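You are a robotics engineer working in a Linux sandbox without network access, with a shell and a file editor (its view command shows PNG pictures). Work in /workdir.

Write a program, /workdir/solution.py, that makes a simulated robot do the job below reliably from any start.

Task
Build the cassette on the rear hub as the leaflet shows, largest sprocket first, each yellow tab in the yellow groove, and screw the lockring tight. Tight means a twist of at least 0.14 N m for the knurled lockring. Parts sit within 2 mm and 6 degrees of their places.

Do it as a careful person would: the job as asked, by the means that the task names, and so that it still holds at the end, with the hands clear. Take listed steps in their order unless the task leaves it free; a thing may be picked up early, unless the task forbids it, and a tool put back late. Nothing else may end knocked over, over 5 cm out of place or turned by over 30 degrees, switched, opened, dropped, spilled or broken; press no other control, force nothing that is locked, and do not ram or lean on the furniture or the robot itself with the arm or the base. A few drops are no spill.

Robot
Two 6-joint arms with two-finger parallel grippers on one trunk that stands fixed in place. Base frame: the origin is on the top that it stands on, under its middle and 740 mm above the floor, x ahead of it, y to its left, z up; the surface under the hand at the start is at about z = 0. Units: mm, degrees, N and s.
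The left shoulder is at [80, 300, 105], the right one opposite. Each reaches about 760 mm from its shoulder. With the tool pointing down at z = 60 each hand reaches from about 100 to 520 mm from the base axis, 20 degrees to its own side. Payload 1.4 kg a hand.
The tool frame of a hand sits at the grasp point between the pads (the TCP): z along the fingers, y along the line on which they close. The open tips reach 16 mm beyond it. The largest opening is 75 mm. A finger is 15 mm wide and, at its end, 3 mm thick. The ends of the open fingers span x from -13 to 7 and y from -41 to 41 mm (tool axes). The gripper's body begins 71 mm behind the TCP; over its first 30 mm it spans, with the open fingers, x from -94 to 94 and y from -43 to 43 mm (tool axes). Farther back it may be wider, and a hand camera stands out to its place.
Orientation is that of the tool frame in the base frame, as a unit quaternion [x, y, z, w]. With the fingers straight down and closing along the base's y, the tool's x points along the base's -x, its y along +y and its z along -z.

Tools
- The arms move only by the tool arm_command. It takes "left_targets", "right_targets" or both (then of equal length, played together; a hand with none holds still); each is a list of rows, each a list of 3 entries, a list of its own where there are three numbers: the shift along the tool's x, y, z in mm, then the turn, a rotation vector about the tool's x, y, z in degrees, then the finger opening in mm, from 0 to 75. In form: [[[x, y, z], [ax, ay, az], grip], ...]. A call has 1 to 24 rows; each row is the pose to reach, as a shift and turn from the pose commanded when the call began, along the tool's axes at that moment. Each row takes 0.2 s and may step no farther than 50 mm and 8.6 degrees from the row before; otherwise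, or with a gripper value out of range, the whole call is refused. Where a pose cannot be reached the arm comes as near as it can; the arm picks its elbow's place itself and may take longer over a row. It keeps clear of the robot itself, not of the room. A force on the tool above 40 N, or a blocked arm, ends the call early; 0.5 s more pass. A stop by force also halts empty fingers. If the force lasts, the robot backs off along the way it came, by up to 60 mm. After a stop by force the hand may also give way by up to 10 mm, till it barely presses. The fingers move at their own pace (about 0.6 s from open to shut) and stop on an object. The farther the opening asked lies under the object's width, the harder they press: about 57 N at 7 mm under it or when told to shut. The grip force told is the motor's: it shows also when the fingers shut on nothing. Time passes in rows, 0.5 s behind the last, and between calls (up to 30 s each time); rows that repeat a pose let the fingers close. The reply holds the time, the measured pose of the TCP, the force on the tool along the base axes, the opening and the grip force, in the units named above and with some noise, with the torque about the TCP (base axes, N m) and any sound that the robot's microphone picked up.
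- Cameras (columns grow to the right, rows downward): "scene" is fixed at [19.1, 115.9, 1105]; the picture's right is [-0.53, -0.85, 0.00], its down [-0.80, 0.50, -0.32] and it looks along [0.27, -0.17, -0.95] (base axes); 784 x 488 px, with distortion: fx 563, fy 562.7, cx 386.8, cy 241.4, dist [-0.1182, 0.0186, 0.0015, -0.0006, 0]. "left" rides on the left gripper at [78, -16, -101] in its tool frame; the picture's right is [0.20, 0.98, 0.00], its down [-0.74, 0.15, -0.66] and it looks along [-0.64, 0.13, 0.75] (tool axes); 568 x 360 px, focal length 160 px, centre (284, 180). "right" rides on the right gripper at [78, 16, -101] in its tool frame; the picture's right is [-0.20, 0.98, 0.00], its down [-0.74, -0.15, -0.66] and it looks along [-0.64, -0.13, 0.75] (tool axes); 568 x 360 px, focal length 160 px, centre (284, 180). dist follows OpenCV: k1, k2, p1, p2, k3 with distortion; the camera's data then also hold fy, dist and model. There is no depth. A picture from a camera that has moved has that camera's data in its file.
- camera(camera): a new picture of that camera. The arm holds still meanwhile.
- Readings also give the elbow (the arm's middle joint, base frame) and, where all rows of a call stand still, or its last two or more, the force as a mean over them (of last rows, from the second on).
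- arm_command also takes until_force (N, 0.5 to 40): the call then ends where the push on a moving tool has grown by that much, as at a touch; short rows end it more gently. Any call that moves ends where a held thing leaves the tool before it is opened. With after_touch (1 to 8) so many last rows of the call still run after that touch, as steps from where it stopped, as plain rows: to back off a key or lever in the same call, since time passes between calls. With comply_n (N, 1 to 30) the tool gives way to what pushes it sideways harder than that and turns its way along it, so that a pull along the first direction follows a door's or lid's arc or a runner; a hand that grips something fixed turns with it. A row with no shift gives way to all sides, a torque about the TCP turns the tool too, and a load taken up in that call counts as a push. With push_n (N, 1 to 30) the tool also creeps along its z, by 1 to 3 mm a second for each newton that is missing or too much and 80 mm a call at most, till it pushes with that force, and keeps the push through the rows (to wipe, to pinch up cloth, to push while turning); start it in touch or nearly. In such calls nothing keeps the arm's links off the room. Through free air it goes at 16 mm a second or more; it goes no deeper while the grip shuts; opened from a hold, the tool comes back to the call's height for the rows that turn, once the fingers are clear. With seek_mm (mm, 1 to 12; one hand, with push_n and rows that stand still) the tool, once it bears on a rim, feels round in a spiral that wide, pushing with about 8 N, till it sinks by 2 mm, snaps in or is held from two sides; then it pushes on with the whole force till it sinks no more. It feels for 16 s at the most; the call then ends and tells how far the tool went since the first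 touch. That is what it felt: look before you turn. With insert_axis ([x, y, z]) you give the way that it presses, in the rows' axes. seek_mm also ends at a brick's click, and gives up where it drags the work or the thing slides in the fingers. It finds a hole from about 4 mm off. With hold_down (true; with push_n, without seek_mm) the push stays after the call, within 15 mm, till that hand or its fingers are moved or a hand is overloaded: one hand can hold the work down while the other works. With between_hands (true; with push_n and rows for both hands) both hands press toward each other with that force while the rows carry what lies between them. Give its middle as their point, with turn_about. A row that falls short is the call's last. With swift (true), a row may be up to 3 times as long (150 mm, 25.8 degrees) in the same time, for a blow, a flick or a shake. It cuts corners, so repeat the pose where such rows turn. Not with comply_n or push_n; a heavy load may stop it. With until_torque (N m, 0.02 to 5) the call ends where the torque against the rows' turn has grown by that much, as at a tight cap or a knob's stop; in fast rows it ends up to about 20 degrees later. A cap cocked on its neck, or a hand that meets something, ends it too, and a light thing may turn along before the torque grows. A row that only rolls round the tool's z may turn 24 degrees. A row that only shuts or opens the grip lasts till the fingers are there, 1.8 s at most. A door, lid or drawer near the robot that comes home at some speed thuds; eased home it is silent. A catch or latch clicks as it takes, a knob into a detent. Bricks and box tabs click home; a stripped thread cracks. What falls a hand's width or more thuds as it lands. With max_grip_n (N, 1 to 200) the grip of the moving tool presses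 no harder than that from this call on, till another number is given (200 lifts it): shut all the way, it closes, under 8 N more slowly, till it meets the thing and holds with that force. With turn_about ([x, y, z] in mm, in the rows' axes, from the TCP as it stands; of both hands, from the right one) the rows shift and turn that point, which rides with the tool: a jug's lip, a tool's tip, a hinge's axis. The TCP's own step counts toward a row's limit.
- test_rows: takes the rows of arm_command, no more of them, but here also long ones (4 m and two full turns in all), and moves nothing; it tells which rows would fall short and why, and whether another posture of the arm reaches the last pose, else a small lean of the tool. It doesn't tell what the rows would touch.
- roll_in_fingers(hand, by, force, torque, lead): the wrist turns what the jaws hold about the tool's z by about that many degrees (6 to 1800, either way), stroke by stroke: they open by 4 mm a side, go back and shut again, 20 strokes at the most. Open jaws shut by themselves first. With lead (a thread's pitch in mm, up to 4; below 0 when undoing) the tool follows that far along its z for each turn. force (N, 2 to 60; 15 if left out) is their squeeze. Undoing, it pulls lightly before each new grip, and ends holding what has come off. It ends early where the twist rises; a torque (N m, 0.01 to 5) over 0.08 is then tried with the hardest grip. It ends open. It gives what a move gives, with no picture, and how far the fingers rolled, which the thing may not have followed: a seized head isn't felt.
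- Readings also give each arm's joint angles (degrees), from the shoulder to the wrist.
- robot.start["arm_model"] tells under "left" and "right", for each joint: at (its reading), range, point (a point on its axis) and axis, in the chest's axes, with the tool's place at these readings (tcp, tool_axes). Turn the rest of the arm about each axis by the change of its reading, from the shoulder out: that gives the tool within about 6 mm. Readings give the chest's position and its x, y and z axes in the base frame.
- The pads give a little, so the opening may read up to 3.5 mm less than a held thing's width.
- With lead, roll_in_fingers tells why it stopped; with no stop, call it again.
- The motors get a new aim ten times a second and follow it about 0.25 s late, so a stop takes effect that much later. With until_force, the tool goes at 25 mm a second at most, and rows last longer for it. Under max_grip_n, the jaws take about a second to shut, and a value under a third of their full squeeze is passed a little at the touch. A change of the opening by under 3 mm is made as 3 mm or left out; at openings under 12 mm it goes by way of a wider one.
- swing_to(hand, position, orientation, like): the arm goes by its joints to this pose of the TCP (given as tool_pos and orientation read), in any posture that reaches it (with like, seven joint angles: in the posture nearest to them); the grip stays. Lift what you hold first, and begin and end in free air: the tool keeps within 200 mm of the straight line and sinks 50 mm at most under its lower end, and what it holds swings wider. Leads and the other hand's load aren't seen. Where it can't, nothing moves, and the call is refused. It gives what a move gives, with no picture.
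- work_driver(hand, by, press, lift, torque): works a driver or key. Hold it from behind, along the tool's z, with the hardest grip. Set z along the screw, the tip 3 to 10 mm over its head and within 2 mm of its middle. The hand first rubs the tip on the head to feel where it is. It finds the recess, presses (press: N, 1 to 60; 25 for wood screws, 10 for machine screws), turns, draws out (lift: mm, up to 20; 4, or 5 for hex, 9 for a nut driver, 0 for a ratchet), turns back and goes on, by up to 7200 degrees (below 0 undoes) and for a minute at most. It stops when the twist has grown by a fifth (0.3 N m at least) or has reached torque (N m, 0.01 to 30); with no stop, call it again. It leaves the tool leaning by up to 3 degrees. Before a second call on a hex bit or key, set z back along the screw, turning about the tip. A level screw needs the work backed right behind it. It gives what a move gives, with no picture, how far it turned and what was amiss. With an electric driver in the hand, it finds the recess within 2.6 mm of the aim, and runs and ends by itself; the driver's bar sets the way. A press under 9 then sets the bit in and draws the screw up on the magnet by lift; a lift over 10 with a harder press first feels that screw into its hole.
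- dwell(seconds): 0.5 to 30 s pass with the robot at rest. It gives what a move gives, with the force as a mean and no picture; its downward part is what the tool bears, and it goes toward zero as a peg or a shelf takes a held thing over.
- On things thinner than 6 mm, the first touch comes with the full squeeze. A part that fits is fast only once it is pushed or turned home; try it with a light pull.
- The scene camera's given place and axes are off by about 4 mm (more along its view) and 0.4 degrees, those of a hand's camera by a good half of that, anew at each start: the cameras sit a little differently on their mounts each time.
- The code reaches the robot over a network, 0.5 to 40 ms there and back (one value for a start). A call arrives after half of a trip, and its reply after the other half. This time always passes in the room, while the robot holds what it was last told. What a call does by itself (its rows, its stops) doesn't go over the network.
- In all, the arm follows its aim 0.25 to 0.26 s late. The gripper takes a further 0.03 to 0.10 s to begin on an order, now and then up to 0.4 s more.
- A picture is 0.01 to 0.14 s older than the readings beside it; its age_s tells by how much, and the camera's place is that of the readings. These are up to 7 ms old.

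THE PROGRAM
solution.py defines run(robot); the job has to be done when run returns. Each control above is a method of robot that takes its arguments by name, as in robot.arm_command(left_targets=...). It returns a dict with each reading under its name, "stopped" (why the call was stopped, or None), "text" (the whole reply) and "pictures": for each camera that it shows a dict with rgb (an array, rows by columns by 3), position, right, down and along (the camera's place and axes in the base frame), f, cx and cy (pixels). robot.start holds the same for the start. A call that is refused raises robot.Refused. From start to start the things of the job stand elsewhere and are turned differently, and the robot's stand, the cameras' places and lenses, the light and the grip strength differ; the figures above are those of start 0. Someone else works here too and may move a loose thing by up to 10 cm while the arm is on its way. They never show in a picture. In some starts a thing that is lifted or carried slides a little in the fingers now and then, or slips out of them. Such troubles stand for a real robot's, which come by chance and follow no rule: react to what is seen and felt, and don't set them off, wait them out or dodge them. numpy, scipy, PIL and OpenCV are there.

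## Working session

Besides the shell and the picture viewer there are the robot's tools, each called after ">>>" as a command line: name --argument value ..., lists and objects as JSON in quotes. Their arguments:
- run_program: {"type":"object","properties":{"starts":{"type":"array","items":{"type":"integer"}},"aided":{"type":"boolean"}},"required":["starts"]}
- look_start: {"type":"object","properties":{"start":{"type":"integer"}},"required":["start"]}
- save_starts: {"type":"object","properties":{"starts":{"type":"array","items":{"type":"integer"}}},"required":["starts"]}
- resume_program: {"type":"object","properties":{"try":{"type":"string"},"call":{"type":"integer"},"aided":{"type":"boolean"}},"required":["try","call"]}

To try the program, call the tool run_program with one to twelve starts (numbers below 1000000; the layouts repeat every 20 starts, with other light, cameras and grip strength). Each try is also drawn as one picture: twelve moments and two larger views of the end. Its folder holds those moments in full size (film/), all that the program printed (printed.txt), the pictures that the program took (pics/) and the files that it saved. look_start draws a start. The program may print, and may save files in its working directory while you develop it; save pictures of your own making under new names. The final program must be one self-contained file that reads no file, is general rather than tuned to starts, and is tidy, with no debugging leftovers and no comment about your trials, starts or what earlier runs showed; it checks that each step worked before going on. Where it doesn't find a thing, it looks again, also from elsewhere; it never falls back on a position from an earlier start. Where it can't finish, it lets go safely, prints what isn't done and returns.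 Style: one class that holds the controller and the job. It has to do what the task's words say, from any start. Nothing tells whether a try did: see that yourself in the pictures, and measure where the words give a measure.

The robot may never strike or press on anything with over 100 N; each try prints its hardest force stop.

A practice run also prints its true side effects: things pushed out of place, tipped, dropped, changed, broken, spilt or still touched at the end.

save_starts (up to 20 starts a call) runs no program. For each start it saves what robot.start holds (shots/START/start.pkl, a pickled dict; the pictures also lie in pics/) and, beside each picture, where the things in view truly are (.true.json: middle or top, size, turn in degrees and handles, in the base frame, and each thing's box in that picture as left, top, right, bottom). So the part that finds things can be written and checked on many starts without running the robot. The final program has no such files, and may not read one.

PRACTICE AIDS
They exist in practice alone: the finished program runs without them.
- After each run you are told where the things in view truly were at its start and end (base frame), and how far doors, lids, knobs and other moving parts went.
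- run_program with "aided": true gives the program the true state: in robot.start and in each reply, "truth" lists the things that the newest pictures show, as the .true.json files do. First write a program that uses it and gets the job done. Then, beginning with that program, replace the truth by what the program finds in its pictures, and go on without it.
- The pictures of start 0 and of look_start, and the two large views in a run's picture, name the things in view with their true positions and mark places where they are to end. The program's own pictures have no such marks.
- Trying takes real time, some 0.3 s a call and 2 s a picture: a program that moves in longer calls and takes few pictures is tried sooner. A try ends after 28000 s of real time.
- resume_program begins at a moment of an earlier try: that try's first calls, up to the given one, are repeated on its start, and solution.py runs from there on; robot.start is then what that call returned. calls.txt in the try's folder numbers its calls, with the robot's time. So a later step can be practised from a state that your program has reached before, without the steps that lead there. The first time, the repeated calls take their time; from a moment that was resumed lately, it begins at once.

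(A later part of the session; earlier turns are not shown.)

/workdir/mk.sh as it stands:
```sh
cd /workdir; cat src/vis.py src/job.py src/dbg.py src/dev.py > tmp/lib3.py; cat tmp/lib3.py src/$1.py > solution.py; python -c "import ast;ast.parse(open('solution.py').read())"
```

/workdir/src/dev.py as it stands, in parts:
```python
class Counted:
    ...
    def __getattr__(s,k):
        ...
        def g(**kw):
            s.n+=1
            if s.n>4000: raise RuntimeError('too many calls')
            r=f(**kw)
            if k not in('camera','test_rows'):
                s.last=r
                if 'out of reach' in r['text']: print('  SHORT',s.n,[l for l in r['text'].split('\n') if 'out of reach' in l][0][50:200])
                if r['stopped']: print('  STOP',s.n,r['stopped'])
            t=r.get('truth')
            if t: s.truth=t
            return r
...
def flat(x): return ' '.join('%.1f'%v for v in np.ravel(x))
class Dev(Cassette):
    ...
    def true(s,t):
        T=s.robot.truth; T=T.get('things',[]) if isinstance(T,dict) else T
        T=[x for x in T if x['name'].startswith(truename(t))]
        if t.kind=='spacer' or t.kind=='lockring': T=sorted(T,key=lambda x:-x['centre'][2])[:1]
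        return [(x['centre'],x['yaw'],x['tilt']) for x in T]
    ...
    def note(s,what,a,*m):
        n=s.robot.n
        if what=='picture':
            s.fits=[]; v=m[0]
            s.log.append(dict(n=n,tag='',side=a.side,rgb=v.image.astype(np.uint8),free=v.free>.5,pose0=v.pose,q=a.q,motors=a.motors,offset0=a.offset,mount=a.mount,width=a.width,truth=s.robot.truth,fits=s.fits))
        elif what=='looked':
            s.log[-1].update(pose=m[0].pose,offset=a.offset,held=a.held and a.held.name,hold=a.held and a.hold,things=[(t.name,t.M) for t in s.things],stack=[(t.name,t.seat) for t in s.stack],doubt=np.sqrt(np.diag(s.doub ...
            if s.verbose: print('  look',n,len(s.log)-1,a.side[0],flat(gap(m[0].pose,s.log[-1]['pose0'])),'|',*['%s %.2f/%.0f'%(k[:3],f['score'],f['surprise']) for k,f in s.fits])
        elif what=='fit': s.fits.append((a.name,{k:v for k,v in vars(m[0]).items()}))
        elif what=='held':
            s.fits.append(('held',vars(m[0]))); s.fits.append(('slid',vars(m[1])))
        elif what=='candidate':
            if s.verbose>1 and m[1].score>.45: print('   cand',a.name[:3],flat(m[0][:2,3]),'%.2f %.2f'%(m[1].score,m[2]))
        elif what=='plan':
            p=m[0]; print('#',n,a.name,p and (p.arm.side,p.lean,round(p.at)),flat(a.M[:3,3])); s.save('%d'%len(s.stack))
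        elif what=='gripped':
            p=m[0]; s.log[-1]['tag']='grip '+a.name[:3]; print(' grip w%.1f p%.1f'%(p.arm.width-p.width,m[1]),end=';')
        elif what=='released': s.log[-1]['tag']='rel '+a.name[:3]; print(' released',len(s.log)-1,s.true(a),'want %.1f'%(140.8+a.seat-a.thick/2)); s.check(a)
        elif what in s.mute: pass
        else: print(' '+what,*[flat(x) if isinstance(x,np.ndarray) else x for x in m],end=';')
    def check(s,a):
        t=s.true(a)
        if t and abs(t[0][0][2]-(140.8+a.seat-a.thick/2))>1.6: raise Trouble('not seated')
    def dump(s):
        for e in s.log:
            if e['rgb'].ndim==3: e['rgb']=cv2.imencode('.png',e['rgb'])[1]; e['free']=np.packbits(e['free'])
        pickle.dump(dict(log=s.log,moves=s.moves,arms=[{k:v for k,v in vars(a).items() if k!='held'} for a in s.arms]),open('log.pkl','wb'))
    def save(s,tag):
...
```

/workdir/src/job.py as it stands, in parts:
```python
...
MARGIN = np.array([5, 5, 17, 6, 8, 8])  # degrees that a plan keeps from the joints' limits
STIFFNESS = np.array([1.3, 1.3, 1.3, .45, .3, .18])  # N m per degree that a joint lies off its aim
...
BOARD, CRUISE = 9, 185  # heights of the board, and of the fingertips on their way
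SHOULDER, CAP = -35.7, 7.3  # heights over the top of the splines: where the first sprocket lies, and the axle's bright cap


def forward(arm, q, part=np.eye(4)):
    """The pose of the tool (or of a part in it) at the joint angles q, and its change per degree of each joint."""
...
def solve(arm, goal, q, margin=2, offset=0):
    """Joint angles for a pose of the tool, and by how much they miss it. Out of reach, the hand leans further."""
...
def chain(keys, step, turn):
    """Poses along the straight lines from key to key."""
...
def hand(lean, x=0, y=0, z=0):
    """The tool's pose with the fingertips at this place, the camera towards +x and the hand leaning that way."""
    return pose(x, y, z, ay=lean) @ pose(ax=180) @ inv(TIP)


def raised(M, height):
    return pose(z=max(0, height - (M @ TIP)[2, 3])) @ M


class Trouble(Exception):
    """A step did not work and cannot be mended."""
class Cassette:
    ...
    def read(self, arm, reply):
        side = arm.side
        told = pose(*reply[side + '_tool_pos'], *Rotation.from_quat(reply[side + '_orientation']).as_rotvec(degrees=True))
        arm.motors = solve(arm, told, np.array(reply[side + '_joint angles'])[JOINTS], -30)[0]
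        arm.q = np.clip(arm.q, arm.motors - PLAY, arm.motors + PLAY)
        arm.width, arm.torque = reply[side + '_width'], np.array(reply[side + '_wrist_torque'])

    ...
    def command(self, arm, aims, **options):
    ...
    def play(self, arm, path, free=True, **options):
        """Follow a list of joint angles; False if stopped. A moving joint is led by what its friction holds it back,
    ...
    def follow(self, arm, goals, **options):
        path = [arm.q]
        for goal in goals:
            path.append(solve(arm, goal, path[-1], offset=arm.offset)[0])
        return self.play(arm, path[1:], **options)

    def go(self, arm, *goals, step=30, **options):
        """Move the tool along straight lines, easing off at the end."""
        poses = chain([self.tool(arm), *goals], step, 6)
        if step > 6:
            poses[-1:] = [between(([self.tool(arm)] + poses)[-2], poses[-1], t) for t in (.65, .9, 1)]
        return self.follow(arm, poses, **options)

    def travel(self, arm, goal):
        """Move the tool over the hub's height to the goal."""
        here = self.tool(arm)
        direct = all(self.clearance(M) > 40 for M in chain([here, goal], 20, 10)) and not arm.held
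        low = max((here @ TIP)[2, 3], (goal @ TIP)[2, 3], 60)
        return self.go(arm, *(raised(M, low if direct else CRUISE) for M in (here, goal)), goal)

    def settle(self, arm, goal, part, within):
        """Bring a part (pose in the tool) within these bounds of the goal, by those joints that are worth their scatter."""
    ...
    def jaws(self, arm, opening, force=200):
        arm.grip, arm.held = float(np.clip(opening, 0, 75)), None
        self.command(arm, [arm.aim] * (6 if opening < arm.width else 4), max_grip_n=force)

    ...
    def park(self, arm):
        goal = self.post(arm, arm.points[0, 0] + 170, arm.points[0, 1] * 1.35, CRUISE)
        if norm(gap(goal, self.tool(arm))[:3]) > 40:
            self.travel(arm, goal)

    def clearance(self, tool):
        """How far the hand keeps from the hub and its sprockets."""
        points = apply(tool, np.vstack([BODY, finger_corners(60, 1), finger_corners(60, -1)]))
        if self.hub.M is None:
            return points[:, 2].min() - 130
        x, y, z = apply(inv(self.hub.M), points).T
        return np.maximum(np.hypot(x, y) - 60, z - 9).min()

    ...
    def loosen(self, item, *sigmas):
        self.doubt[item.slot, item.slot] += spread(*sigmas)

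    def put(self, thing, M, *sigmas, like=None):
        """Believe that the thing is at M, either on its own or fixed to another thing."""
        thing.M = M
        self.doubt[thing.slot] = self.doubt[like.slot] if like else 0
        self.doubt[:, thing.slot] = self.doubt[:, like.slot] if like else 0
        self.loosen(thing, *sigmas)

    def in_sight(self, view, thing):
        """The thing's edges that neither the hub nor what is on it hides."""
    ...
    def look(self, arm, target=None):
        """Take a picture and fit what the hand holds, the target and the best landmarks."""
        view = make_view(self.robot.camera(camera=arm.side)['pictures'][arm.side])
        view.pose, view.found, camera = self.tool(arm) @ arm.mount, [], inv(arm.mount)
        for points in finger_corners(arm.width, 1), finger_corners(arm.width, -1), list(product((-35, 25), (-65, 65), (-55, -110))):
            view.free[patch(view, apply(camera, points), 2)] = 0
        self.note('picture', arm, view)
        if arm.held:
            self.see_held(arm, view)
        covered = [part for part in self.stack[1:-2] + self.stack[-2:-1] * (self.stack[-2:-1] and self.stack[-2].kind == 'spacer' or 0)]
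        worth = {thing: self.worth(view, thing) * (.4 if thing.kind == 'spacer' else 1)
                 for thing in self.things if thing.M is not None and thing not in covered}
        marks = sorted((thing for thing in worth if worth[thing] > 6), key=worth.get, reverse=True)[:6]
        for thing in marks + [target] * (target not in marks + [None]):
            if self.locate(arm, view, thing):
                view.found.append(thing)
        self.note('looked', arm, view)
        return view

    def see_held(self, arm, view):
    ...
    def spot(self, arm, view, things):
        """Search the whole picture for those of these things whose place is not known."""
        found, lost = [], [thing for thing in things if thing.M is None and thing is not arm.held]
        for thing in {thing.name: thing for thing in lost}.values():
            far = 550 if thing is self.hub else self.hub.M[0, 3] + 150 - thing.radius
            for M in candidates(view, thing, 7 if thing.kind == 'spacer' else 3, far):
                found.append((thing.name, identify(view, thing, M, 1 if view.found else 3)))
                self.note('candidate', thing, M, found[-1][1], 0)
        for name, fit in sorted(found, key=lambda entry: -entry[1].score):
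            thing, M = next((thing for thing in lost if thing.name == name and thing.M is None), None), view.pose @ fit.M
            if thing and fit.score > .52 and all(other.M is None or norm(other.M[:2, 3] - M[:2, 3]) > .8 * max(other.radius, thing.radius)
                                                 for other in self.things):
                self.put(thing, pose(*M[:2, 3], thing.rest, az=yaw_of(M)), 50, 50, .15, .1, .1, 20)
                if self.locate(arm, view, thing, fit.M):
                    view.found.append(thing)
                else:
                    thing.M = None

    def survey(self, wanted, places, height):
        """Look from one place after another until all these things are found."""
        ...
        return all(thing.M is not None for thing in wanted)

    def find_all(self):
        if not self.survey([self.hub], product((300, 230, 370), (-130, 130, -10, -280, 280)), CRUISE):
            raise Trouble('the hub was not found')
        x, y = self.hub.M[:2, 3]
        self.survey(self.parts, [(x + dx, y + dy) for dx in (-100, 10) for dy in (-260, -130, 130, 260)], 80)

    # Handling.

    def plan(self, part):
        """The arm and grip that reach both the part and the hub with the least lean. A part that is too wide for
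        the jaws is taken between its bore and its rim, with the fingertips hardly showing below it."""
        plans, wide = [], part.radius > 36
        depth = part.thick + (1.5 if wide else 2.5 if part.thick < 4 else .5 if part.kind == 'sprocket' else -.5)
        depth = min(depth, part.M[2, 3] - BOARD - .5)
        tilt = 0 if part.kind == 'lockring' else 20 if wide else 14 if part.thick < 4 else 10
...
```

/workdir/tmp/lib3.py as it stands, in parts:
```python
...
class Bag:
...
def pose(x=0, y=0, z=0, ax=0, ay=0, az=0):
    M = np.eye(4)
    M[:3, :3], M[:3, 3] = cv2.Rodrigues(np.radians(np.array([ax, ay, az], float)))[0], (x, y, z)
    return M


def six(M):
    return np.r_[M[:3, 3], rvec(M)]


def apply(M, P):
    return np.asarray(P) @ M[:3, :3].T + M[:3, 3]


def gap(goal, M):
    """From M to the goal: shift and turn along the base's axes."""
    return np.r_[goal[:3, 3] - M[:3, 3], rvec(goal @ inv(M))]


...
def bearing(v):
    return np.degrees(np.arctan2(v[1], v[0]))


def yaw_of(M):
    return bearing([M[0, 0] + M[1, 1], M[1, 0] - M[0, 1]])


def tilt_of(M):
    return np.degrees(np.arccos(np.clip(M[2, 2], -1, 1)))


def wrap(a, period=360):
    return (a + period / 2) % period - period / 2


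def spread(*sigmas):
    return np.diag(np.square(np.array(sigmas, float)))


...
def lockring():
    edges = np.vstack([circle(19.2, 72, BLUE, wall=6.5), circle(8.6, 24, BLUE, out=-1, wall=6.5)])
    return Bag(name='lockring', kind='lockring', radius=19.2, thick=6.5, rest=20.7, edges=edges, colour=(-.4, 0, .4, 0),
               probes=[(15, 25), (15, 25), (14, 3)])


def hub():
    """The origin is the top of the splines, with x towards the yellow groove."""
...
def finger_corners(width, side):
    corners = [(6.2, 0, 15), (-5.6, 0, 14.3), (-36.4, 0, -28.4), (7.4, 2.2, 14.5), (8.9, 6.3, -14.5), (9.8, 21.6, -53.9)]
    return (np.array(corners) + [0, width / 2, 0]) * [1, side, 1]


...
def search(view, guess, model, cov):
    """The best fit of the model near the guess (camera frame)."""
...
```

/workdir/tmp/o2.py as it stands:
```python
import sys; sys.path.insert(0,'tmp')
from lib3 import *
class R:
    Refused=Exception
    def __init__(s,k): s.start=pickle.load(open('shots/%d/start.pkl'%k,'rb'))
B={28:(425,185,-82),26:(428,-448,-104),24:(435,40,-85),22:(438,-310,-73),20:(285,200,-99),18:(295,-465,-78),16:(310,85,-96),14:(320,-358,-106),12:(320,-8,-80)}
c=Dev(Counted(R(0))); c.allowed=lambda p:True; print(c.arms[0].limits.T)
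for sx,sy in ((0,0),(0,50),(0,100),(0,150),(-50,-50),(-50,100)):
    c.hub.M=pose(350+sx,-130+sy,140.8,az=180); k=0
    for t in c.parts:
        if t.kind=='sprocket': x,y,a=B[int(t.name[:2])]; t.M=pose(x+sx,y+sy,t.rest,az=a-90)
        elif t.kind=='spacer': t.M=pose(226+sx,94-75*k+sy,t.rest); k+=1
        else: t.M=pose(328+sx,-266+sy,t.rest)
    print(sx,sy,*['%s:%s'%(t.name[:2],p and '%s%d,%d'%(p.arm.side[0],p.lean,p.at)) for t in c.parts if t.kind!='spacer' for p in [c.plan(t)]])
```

View /workdir/start0/pics/000_scene.png

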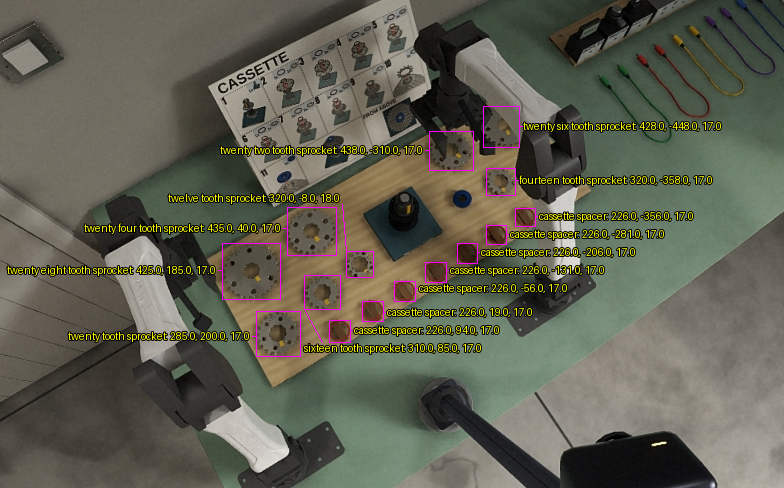

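```bash
cd /workdir && python - <<'E'
s=open('src/job.py').read()
i=s.index('    # Handling.')
s=s[:i]+'''    # Picking up.

    def grips(self, part):
        """The ways to take the part, with their costs. A part that is too wide for the jaws is taken between a tooth
        of its bore and its rim, with the fingertips hardly showing below it."""
        wide, keyed = part.radius > 36, part.kind == 'sprocket'
        depth = part.thick + (1.2 if wide else 2.5 if part.thick < 4 else .5 if keyed else -.5)
        depth = min(depth, part.M[2, 3] - BOARD - .5)
        tilt = 20 if wide else 14 if part.thick < 4 else 10 * keyed
        turns = (-60, -20, 20, 60) if wide else range(-40, 41, 10) if part.kind == 'spacer' else range(-60, 61, 10)
        for arm, turn, side, lean in product(self.arms, turns, (1, -1) if wide else (0,), (10, *range(14, 39, 2))):
            to_part, to_hub = (bearing(arm.points[0] - thing.M[:3, 3]) for thing in (part, self.hub))
            to_hub = wrap(to_hub - yaw_of(self.hub.M))
            if keyed:
                yaw = at_hub = turn + 90 * side
                dip = min((-62, -20, 20, 62), key=lambda a: abs(a - turn))
            else:
                yaw, at_hub, dip = turn - yaw_of(part.M) + (yaw_of(self.hub.M) if part.kind == 'spacer' else to_part), to_hub, to_hub
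            askew = abs(wrap(yaw + yaw_of(part.M) - to_part)) + abs(at_hub - to_hub)
            h, slope = depth - part.thick / 2, np.tan(np.radians(lean))
            grip = hand(lean, (min(h / slope, 11.5) - h * slope) / 2, side * (part.radius + 16) / 2, -depth)
            cost = abs(lean - 14) + .05 * askew + .02 * norm(arm.points[0] - part.M[:3, 3]) + keyed * (((turn - dip) / 15) ** 2 + abs(dip) / 30)
            yield Bag(arm=arm, part=part, wide=wide, tilt=tilt, below=depth - part.thick, lean=lean, turn=dip, at=turn, cost=cost,
                      frame=pose(az=yaw - at_hub + dip), grip=pose(az=yaw) @ grip, width=part.radius - 16 if wide else 2 * part.radius)

    def plan(self, part):
        """The cheapest grip that has room and reaches both the part and the hub."""
        for plan in sorted(self.grips(part), key=lambda plan: plan.cost):
            goals = [self.top(plan) @ pose(z=z, ay=t) @ inv(plan.frame) @ plan.grip for z, t in ((0, 8 * plan.wide), (12, plan.tilt))]
            if self.has_room(plan) and self.reaches(plan.arm, part.M @ plan.grip, *goals) and self.allowed(plan):
                return plan
        raise Trouble('no grip reaches it')

    def reaches(self, arm, *goals):
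        return all(solve(arm, goal, arm.rest, MARGIN)[1] < .5 for goal in goals)

    def allowed(self, plan):
        """Whether the robot lets the hand come this near to its own body."""
        arm, goal = plan.arm, plan.part.M @ plan.grip
        inwards = (arm.points[0] - goal[:3, 3]) * [1, 1, 0]
        goals = raised(self.tool(arm), CRUISE), raised(goal, CRUISE), pose(*8 * inwards / norm(inwards) - [0, 0, 5]) @ goal
        origin = inv(forward(arm, arm.aim)[0])
        rows = [six(origin @ forward(arm, solve(arm, goal, arm.rest, offset=arm.offset)[0])[0]).tolist() for goal in goals]
        return 'row 3' not in self.robot.test_rows(**{arm.side + '_targets': [[row[:3], row[3:], 60] for row in rows]})['text']

    def has_room(self, plan):
        tool = plan.part.M @ plan.grip
        tips = apply(tool, [(x, y * (plan.width / 2 + 10), 15) for x in (-8, 8) for y in (-1, 1)])
        others = [other for other in self.parts if other is not plan.part and other.M is not None and other not in self.stack]
        if self.clearance(tool) < 5 or norm((tool @ plan.arm.mount)[:2, 3] - plan.arm.points[0, :2]) < 105:
            return False
        return all(norm(tips[:, :2] - other.M[:2, 3], axis=1).min() > other.radius + 2 for other in others)

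    def below(self, plan, hold):
        """How far the fingertip that is nearer to the part's middle stands out under it."""
        tips = apply(inv(hold), [finger_corners(plan.width, side)[0] for side in (-1, 1)])
        return -plan.part.thick - (tips[norm(tips[:, :2], axis=1).argmin(), 2] if plan.wide else tips[:, 2].mean())

    def watch(self, arm, part):
        """Look at a part that should be in plain sight, and tell how far the fingers reach under it."""
        if not any(part in self.look(arm, part).found for _ in range(2)):
            part.last, part.M = part.M, None
            raise Trouble('it was not where it had been seen')
        return inv(self.tool(arm)) @ part.M

    def pick(self, plan):
        arm, part, within = plan.arm, plan.part, .7 if plan.wide else 1
        self.park(self.arms[arm is self.arms[0]])
        arm.grip = min(75, plan.width + 13)
        self.travel(arm, pose(z=50) @ part.M @ plan.grip)
        for height, step in (10, 20), (0, 4):
            self.watch(arm, part)
            self.go(arm, pose(z=height) @ part.M @ plan.grip, step=step)
        for _ in range(4):
            self.watch(arm, part)
            self.settle(arm, part.M, inv(plan.grip), (1.6, 1.6, within / 2, 1, 1, 2.5))
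            self.jaws(arm, plan.width - 10)
            self.loosen(part, 1.5, 1.5, .25, .7, .7, 2)
            hold = self.watch(arm, part)
            self.note('gripped', part, plan, self.below(plan, hold))
            if abs(arm.width - plan.width + 1) < 3.5 and abs(self.below(plan, hold) - plan.below) < within:
                arm.held, arm.hold, arm.held_width, part.M = part, hold, arm.width, None
                return self.go(arm, pose(z=15) @ self.tool(arm), step=5)
            self.jaws(arm, plan.width + 13)
            self.loosen(part, 1, 1, .25, .3, .3, 1)
        raise Trouble('the grip was not good')

    def lay(self, arm, place):
        """Put the held part down at this place."""
        part = arm.held
        self.travel(arm, pose(z=30) @ place @ inv(arm.hold))
        self.look(arm)
        self.go(arm, pose(z=1) @ place @ inv(arm.hold), step=4)
        self.jaws(arm, arm.width + 13)
        self.put(part, place, 3, 3, .15, .1, .1, 3)

    def withdraw(self, arm):
        """Put back what the hand holds, open it and lift it."""
        if arm.held:
            self.lay(arm, arm.held.home)
        elif arm.grip < arm.width:
            self.jaws(arm, arm.width + 13)
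        tool = self.tool(arm)
        self.go(arm, raised(tool, CRUISE if self.clearance(tool) < 10 else 60), step=10)

    # Threading a part onto the splines.

    def top(self, plan):
        """The frame on top of the splines whose x points to the side that the part is tipped to."""
        return self.hub.M @ pose(az=plan.turn)

    def underside(self, plan):
        """The middle of the held part's underside, in the tool."""
        return plan.arm.hold @ plan.frame @ pose(z=-plan.part.thick)

    def over(self, plan, out, across, z, tilt, yaw=0):
        """The tool's pose that puts the held part there."""
        return self.top(plan) @ pose(out, across, z, ay=tilt) @ pose(az=yaw) @ inv(self.underside(plan))

    def where(self, plan):
        return six(inv(self.top(plan)) @ self.tool(plan.arm) @ self.underside(plan))

    def guide(self, plan, keys, step=1.5):
        return self.follow(plan.arm, chain([self.over(plan, *key) for key in keys], step, 2), free=False)

    def press(self, plan, *keys):
        """Lead the held part through these places (out, across, z, tilt, yaw) while it bears inwards and down with these forces."""
        arm, q, path = plan.arm, plan.arm.q, []
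        for *place, inwards, down in keys:
            q = solve(arm, self.over(plan, *place), q, offset=arm.offset)[0]
            lever = np.degrees(forward(arm, q + arm.offset, self.underside(plan))[1][:3]) / 1000
            path.append(q - self.top(plan)[:3, :3] @ [inwards, 0, down] @ lever / STIFFNESS)
        return self.play(arm, path, free=False)

    def hook(self, plan, side):
        """Lower the tipped part with its bore's low side outside the splines, pull it against them, sweep it
        sideways till the teeth mesh, and level it. Tells whether it then stays centred."""
        arm, tilt, k = plan.arm, plan.tilt, plan.tilt / 20
        q = solve(arm, self.over(plan, 2.3 + 1.2 * k, 2.5 * side, 4 * k, tilt), arm.q, offset=arm.offset)[0] + arm.offset
        lift = np.eye(6)[1] / forward(arm, q, self.underside(plan))[1][2, 1]
        start = forward(arm, q + 4 * lift, self.underside(plan))[0]
        self.go(arm, start @ inv(self.underside(plan)), step=4)
        self.look(arm, self.hub)
        below = self.below(plan, arm.hold)
        self.settle(arm, start, self.underside(plan), (1, .8, 2, 2, 2, 1))
        self.play(arm, [arm.q - lift * (self.where(plan)[2] - 2.5 * k) * n / 4 for n in range(1, 5)], free=False)
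        self.press(plan, *np.linspace((*self.where(plan)[:2], 3.5 * k, tilt, 0, 0, 1), (2 * k, 2.5 * side, 3.5 * k, tilt, 0, 3, 1.7), 4))
        self.press(plan, *[(1.5 * k, v * side, 3 * k, tilt, 1.5 * (-1) ** (n // 2), 3, 1.7) for n, v in enumerate(np.linspace(2, -2.5, 10))])
        self.press(plan, *[(k, v * side, 2 * k, tilt, yaw, 3, 1.7) for v, yaw in zip((-1.5, -.5, .5, 1.5, 1, .5, 0), (1.5, 1.5, -1.5, -1.5, 1, 1, 0))])
        if plan.wide:
            end = np.clip(4.6 + 1.8 * below, 5.5, 8)
            self.press(plan, *np.linspace((k, 0, k, tilt, 0, 2.5, 1.7), (0, 0, below - .7, end, 0, 2.5, 1.7), 7))
        else:
            self.press(plan, *np.linspace((k, 0, k, tilt, 0, 2.5, 1.7), (0, 0, -2, 0, 0, 1.5, 1.7), 7), (0, 0, -4, 0, 0, 0, 2), (0, 0, -5, 0, 0, 0, 2))
        self.look(arm, self.hub)
        out, across, z, roll, tilt, _ = self.where(plan)
        self.note('hooked', plan.part, self.where(plan), 'p%.1f %.1f' % (below, self.below(plan, arm.hold)))
        return z < 2.2 and abs(out) < .9 and abs(across) < 1.6 and abs(roll) < 4 and tilt < 9 if plan.wide else z < -2

    def bring(self, plan):
        """Carry the held part over the hub and look at both."""
        arm = plan.arm
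        self.travel(arm, self.over(plan, 0, 0, 32, 0))
        self.go(arm, self.over(plan, 0, 0, 28, plan.tilt))
        if not any(self.hub in self.look(arm, self.hub).found for _ in range(2)):
            raise Trouble('the hub was not where it had been seen')
        self.go(arm, self.over(plan, plan.tilt / 20, 0, 14, plan.tilt), step=10)

    def mount(self, plan):
        arm, part = plan.arm, plan.part
        self.bring(plan)
        for side in (1, -1, 1, -1):
            if self.hook(plan, side):
                break
            out, across, z, _, tilt, _ = self.where(plan)
            self.guide(plan, [(out, across, z, tilt), (out, across, 5, tilt), (2, across, 8, plan.tilt)], 3)
        else:
            raise Trouble('its teeth did not mesh')
        floor = part.seat - part.thick + self.below(plan, arm.hold)
        _, across, z, *_ = self.where(plan)
        if not plan.wide and floor < z - 3:
            self.go(arm, self.over(plan, 0, across, floor + 1, 0), step=4, free=False)
        self.jaws(arm, arm.width + 9)
        self.go(arm, raised(self.tool(arm), self.hub.M[2, 3] + 22), step=8)
        part.last = self.hub.M
        if not self.seated(self.look(arm, self.hub), part):
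            raise Trouble('it did not slide home')

    def seated(self, view, part):
        """Whether the picture shows the part in its place on the hub; if so, it joins the stack."""
        self.put(part, self.hub.M @ pose(z=part.seat), .2, .2, .2, .1, .1, 1, like=self.hub)
        fit = search(view, inv(view.pose) @ part.M, self.in_sight(view, part), spread(.4, .4, 2, 1, 1, 1.5))
        self.note('released', part, fit)
        if fit.score > .53 and abs(fit.step[2]) < 1.8:
            self.stack.append(part)
        else:
            part.M = None
        return part in self.stack

    # Screwing the lockring.

    def set_on(self, plan):
        """Set the lockring flat on its thread."""
        arm, ring = plan.arm, plan.part
        self.bring(plan)
        self.look(arm, self.hub)
        self.settle(arm, self.top(plan) @ pose(z=12), self.underside(plan), (.5, .5, 2, 1, 1, 5))
        self.press(plan, *np.linspace((0, 0, 11, 0, 0, 0, 0), (0, 0, 7, 0, 0, 0, 1), 5))
        self.jaws(arm, plan.width + 12)
        ring.last, ring.seat = self.hub.M, THREAD_START
        if not self.seated(self.look(arm, self.hub), ring):
            raise Trouble('it did not sit on its thread')
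        return arm

    def strokes(self, arm, ring):
        """The tool's poses, from the lockring's top, along the widest clockwise stroke that the arm can make."""
        middle = bearing(apply(inv(self.hub.M), arm.points[0]))
        for swing, lean in product((42, 36, 30, 24, 18), range(14, 37, 2)):
            poses = [pose(az=middle + a) @ hand(lean, 3, 0, -5.5) for a in np.arange(swing, -swing - 1, -6)]
            if self.reaches(arm, *(self.hub.M @ pose(z=z) @ M for M in (poses[0], poses[-1]) for z in (ring.seat, THREAD_END))):
                return poses
        raise Trouble('the arm cannot turn it')

    def screw(self, arm, ring):
        """Turn the lockring stroke by stroke till it bears on the cassette, and tighten it."""
        poses, turned = self.strokes(arm, ring), 0
        swing = 6 * (len(poses) - 1)
        self.note('strokes', ring, swing, round(180 - tilt_of(poses[0])))
        self.follow(arm, [pose(z=ring.seat) @ self.hub.M @ M for M in poses[len(poses) // 2::-1]])
        while turned < 12 * 360:
            self.look(arm, ring)
            ring.seat = max(THREAD_END, ring.M[2, 3] - self.hub.M[2, 3])
            path = [self.hub.M @ pose(z=ring.seat) @ M for M in poses]
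            self.settle(arm, path[0], np.eye(4), (2.5, 2.5, 1, 2, 2, 4)) if (abs(gap(path[0], self.tool(arm))[:3]) > (2.5, 2.5, 1)).any() else 0
            near = ring.seat < THREAD_END + 1
            twist = self.twist(arm) if near else 0
            self.note('stroke', ring, turned, twist)
            if twist > TIGHT:
                return self.jaws(arm, 2 * ring.radius + 12)
            self.jaws(arm, 0, 20)
            whole = self.follow(arm, path[1:], until_torque=.15)
            self.jaws(arm, 2 * ring.radius + 12)
            self.follow(arm, path[-2::-1] if whole else chain([self.tool(arm), path[0]], 5, 6))
            turned += swing
            ring.M = pose(z=-swing / 400 * whole) @ ring.M
            self.loosen(ring, 0, 0, .2, 0, 0, 0)
        raise Trouble('it did not get tight')

    def twist(self, arm):
        """Grip the lockring hard and wind up the wrist; tells the twist that the lockring withstands."""
        self.jaws(arm, 0)
        before = arm.torque[2]
        for _ in range(2):
            self.command(arm, [arm.aim + np.eye(6)[5] * 1.7])
        twist = arm.torque[2] - before
        self.command(arm, [arm.motors])
        return twist

    # The job.

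    def fetch(self, part):
        if part.M is None:
            x, y = getattr(part, 'last', self.hub.M)[:2, 3]
            places = [(x - 40, y)] + [(self.hub.M[0, 3] + dx, self.hub.M[1, 3] + dy) for dx in (30, -60) for dy in (-190, 190, -300, 300)]
            if not self.survey([part], places, 80):
                raise Trouble('lost')
        plan = self.plan(part)
        self.note('plan', part, plan)
        self.pick(plan)
        return plan

    def build(self):
        self.find_all()
        self.proceed()

    def proceed(self):
        for part in self.parts[len(self.stack):]:
            seat = (self.stack[-1].seat if self.stack else SHOULDER) + part.thick
            if part.kind == 'spacer':
                spacers = [other for other in self.parts if other.kind == 'spacer' and other not in self.stack]
                part = min(spacers, key=lambda other: -other.M[1, 3] if other.M is not None else 1e9)
            part.seat = seat
            for _ in range(4):
                try:
                    plan = self.fetch(part)
                    if part.kind == 'lockring':
                        self.screw(self.set_on(plan), part)
                    else:
                        self.mount(plan)
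                    break
                except Trouble as trouble:
                    print(trouble)
                    for arm in self.arms:
                        self.withdraw(arm)
                    if str(trouble) in ('lost', 'it did not slide home', 'it did not get tight'):
                        raise
            else:
                raise Trouble('gave up')
        for arm in self.arms:
            self.withdraw(arm)
            self.park(arm)

    def note(self, *what):
        pass
'''
s=s.replace('''SHOULDER, CAP = -35.7, 7.3  # heights over the top of the splines: where the first sprocket lies, and the axle's bright cap
''','''SHOULDER, CAP = -35.7, 7.3  # heights over the top of the splines: where the first sprocket lies, and the axle's bright cap
THREAD_START, THREAD_END = 14.8, 8.3  # and the lockring's top when it is set on, and when it is home
TIGHT = .3  # N m on the wrist: the twist that is asked for, the wrist's friction and a reserve
''')
s=s.replace('''        covered = [part for part in self.stack[1:-2] + self.stack[-2:-1] * (self.stack[-2:-1] and self.stack[-2].kind == 'spacer' or 0)]
''','''        covered = [part for k, part in enumerate(self.stack[:-1]) if k and (part.kind == 'spacer' or k < len(self.stack) - 2)]
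''')
s=s.replace('''                    view.found.append(thing)
                else:
                    thing.M = None''','''                    view.found.append(thing)
                    thing.home = getattr(thing, 'home', thing.M)
                else:
                    thing.M = None''').replace("fit.score > .52","fit.score > .56")
open('src/job.py','w').write(s)
d=open('src/dev.py').read()
d=d.replace("""elif what=='released': s.log[-1]['tag']='rel '+a.name[:3]; print(' released',len(s.log)-1,s.true(a),'want %.1f'%(140.8+a.seat-a.thick/2)); s.check(a)""",
"""elif what=='released':
            s.log[-1]['tag']='rel '+a.name[:3]; t=s.true(a); want=140.8+a.seat-(a.thick/2 if a.kind!='lockring' else 5.85)
            print(' rel',len(s.log)-1,'%.2f %.1f'%(m[0].score,m[0].step[2]),'' if t and abs(t[0][0][2]-want)<1.2 else 'TRUE %s want %.1f'%(t,want))
        elif what=='stroke':
            if m[1] or s.verbose: print(' stroke',m[0],'z%.1f'%a.seat,'T%.2f'%m[1],s.true(a)[:1] if m[1]>.2 or s.verbose else '',end=';')""")
d=d.replace("print('#',n,a.name,p and (p.arm.side,p.lean,round(p.at)),flat(a.M[:3,3])); s.save('%d'%len(s.stack))","print('#%d'%n,a.name[:2],'%s%d,%d'%(p.arm.side[0],p.lean,p.at),end=';'); s.save('%d'%n)")
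d=d.replace("print(' grip w%.1f p%.1f'%(p.arm.width-p.width,m[1]),end=';')","print(' g %.1f p%.1f'%(p.arm.width-p.width,m[1]),end=';')")
d=d.replace("print('  STOP',s.n,r['stopped'])","print(' STOP',s.n,r['stopped'].split('): ')[-1][:34],end=';')")
open('src/dev.py','w').write(d)
E
sh mk.sh y2; sed -i 's/for p in \[c.plan(t)\]/for p in [P(t)]/; s/^for sx,sy/def P(t):\n    try: return c.plan(t)\n    except Trouble: pass\nfor sx,sy/' tmp/o2.py; echo "    print([(a.side,6*len(p)-6,round(180-tilt_of(p[0]))) for a in c.arms if c.reaches(a,c.hub.M@pose(az=bearing(apply(inv(c.hub.M),a.points[0])))@hand(30,z=20)) for p in [c.strokes(a,Bag(seat=15))]])" >> tmp/o2.py; time python tmp/o2.py
```

```text
[[-148.  -88.   30.  -88.    2. -118.]
 [ 173.  118.  175.   88.  178.  118.]]
0 0 28:l32,20 26:r14,-60 24:l32,20 22:r14,-60 20:r24,-20 18:r14,-60 16:r14,30 14:r14,20 12:r14,20 lo:r14,0
[('right', 84, 14)]
0 50 28:l24,20 26:r14,-60 24:l24,20 22:r14,-60 20:l24,20 18:r14,-60 16:r14,30 14:r14,20 12:r14,20 lo:r14,0
[('left', 84, 30), ('right', 84, 14)]
0 100 28:l16,20 26:r14,-20 24:l16,20 22:r14,-20 20:l16,20 18:r14,60 16:l14,-30 14:r14,30 12:l16,-20 lo:r14,-10
[('left', 84, 20), ('right', 84, 14)]
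0 150 28:l14,20 26:r14,-20 24:l14,20 22:r14,-20 20:l14,-60 18:r14,-20 16:l14,-20 14:r14,30 12:l14,-20 lo:r16,-10
[('left', 84, 16), ('right', 84, 18)]
-50 -50 28:r20,-60 26:r14,-60 24:r14,-20 22:r14,60 20:r14,-20 18:r14,20 16:r14,30 14:r14,20 12:r14,20 lo:r14,0
[('right', 84, 14)]
-50 100 28:l14,20 26:r14,-20 24:l14,20 22:r14,-20 20:l14,20 18:r14,-20 16:l14,-20 14:r14,30 12:l14,-20 lo:r14,-10
[('left', 84, 16), ('right', 84, 14)]
real	0m2.619s
user	0m2.790s
sys	0m0.040s
```

```bash
cd /workdir && sed -i 's/turns = (-60, -20, 20, 60) if wide/turns = range(-100, 101, 40) if wide/; s/dip = min((-62, -20, 20, 62), key/dip = min((-100, -62, -20, 20, 62, 100), key/' src/job.py && sh mk.sh y2 && python tmp/o2.py | grep -v '^\['
```

```text
 [ 173.  118.  175.   88.  178.  118.]]
0 0 28:l32,20 26:r14,-60 24:r20,100 22:r14,-60 20:r24,-20 18:r14,-60 16:r14,30 14:r14,20 12:r14,20 lo:r14,0
0 50 28:l24,20 26:r14,-60 24:l24,20 22:r14,-60 20:l24,20 18:r14,-60 16:r14,30 14:r14,20 12:r14,20 lo:r14,0
0 100 28:l16,20 26:r14,100 24:l16,20 22:r14,100 20:l16,20 18:r14,60 16:l14,-30 14:r14,30 12:l16,-20 lo:r14,-10
0 150 28:l14,20 26:r14,-20 24:l14,20 22:r14,-20 20:l14,-60 18:r14,-20 16:l14,-20 14:r14,30 12:l14,-20 lo:r16,-10
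-50 -50 28:r20,-60 26:r14,-60 24:r14,-20 22:r14,60 20:r14,-20 18:r14,20 16:r14,30 14:r14,20 12:r14,20 lo:r14,0
-50 100 28:l14,20 26:r14,-20 24:l14,20 22:r14,-20 20:l14,20 18:r14,-20 16:l14,-20 14:r14,30 12:l14,-20 lo:r14,-10
```

```bash
cd /workdir && sed -i 's|((turn - dip) / 15) \*\* 2 + abs(dip) / 30)|((turn - dip) / 15) ** 2 + (dip / 45) ** 2)|' src/job.py && cat > src/y2.py <<'E'
def run(robot):
    with logged():
        c=Dev(Counted(robot))
        try: c.build(); print('DONE')
        finally: c.dump()
E
cat >> src/dev.py <<'E'
import contextlib, sys, traceback
@contextlib.contextmanager
def logged():
    out=sys.stdout; f=sys.stdout=open('log.txt','w',buffering=1)
    try: yield
    except Trouble as e: print('TROUBLE',e)
    except Exception: traceback.print_exc(file=f)
    finally:
        sys.stdout=out; f.close(); print(open('log.txt').read()[-120:])
E
sh mk.sh y2
```

```text
(no output)
```

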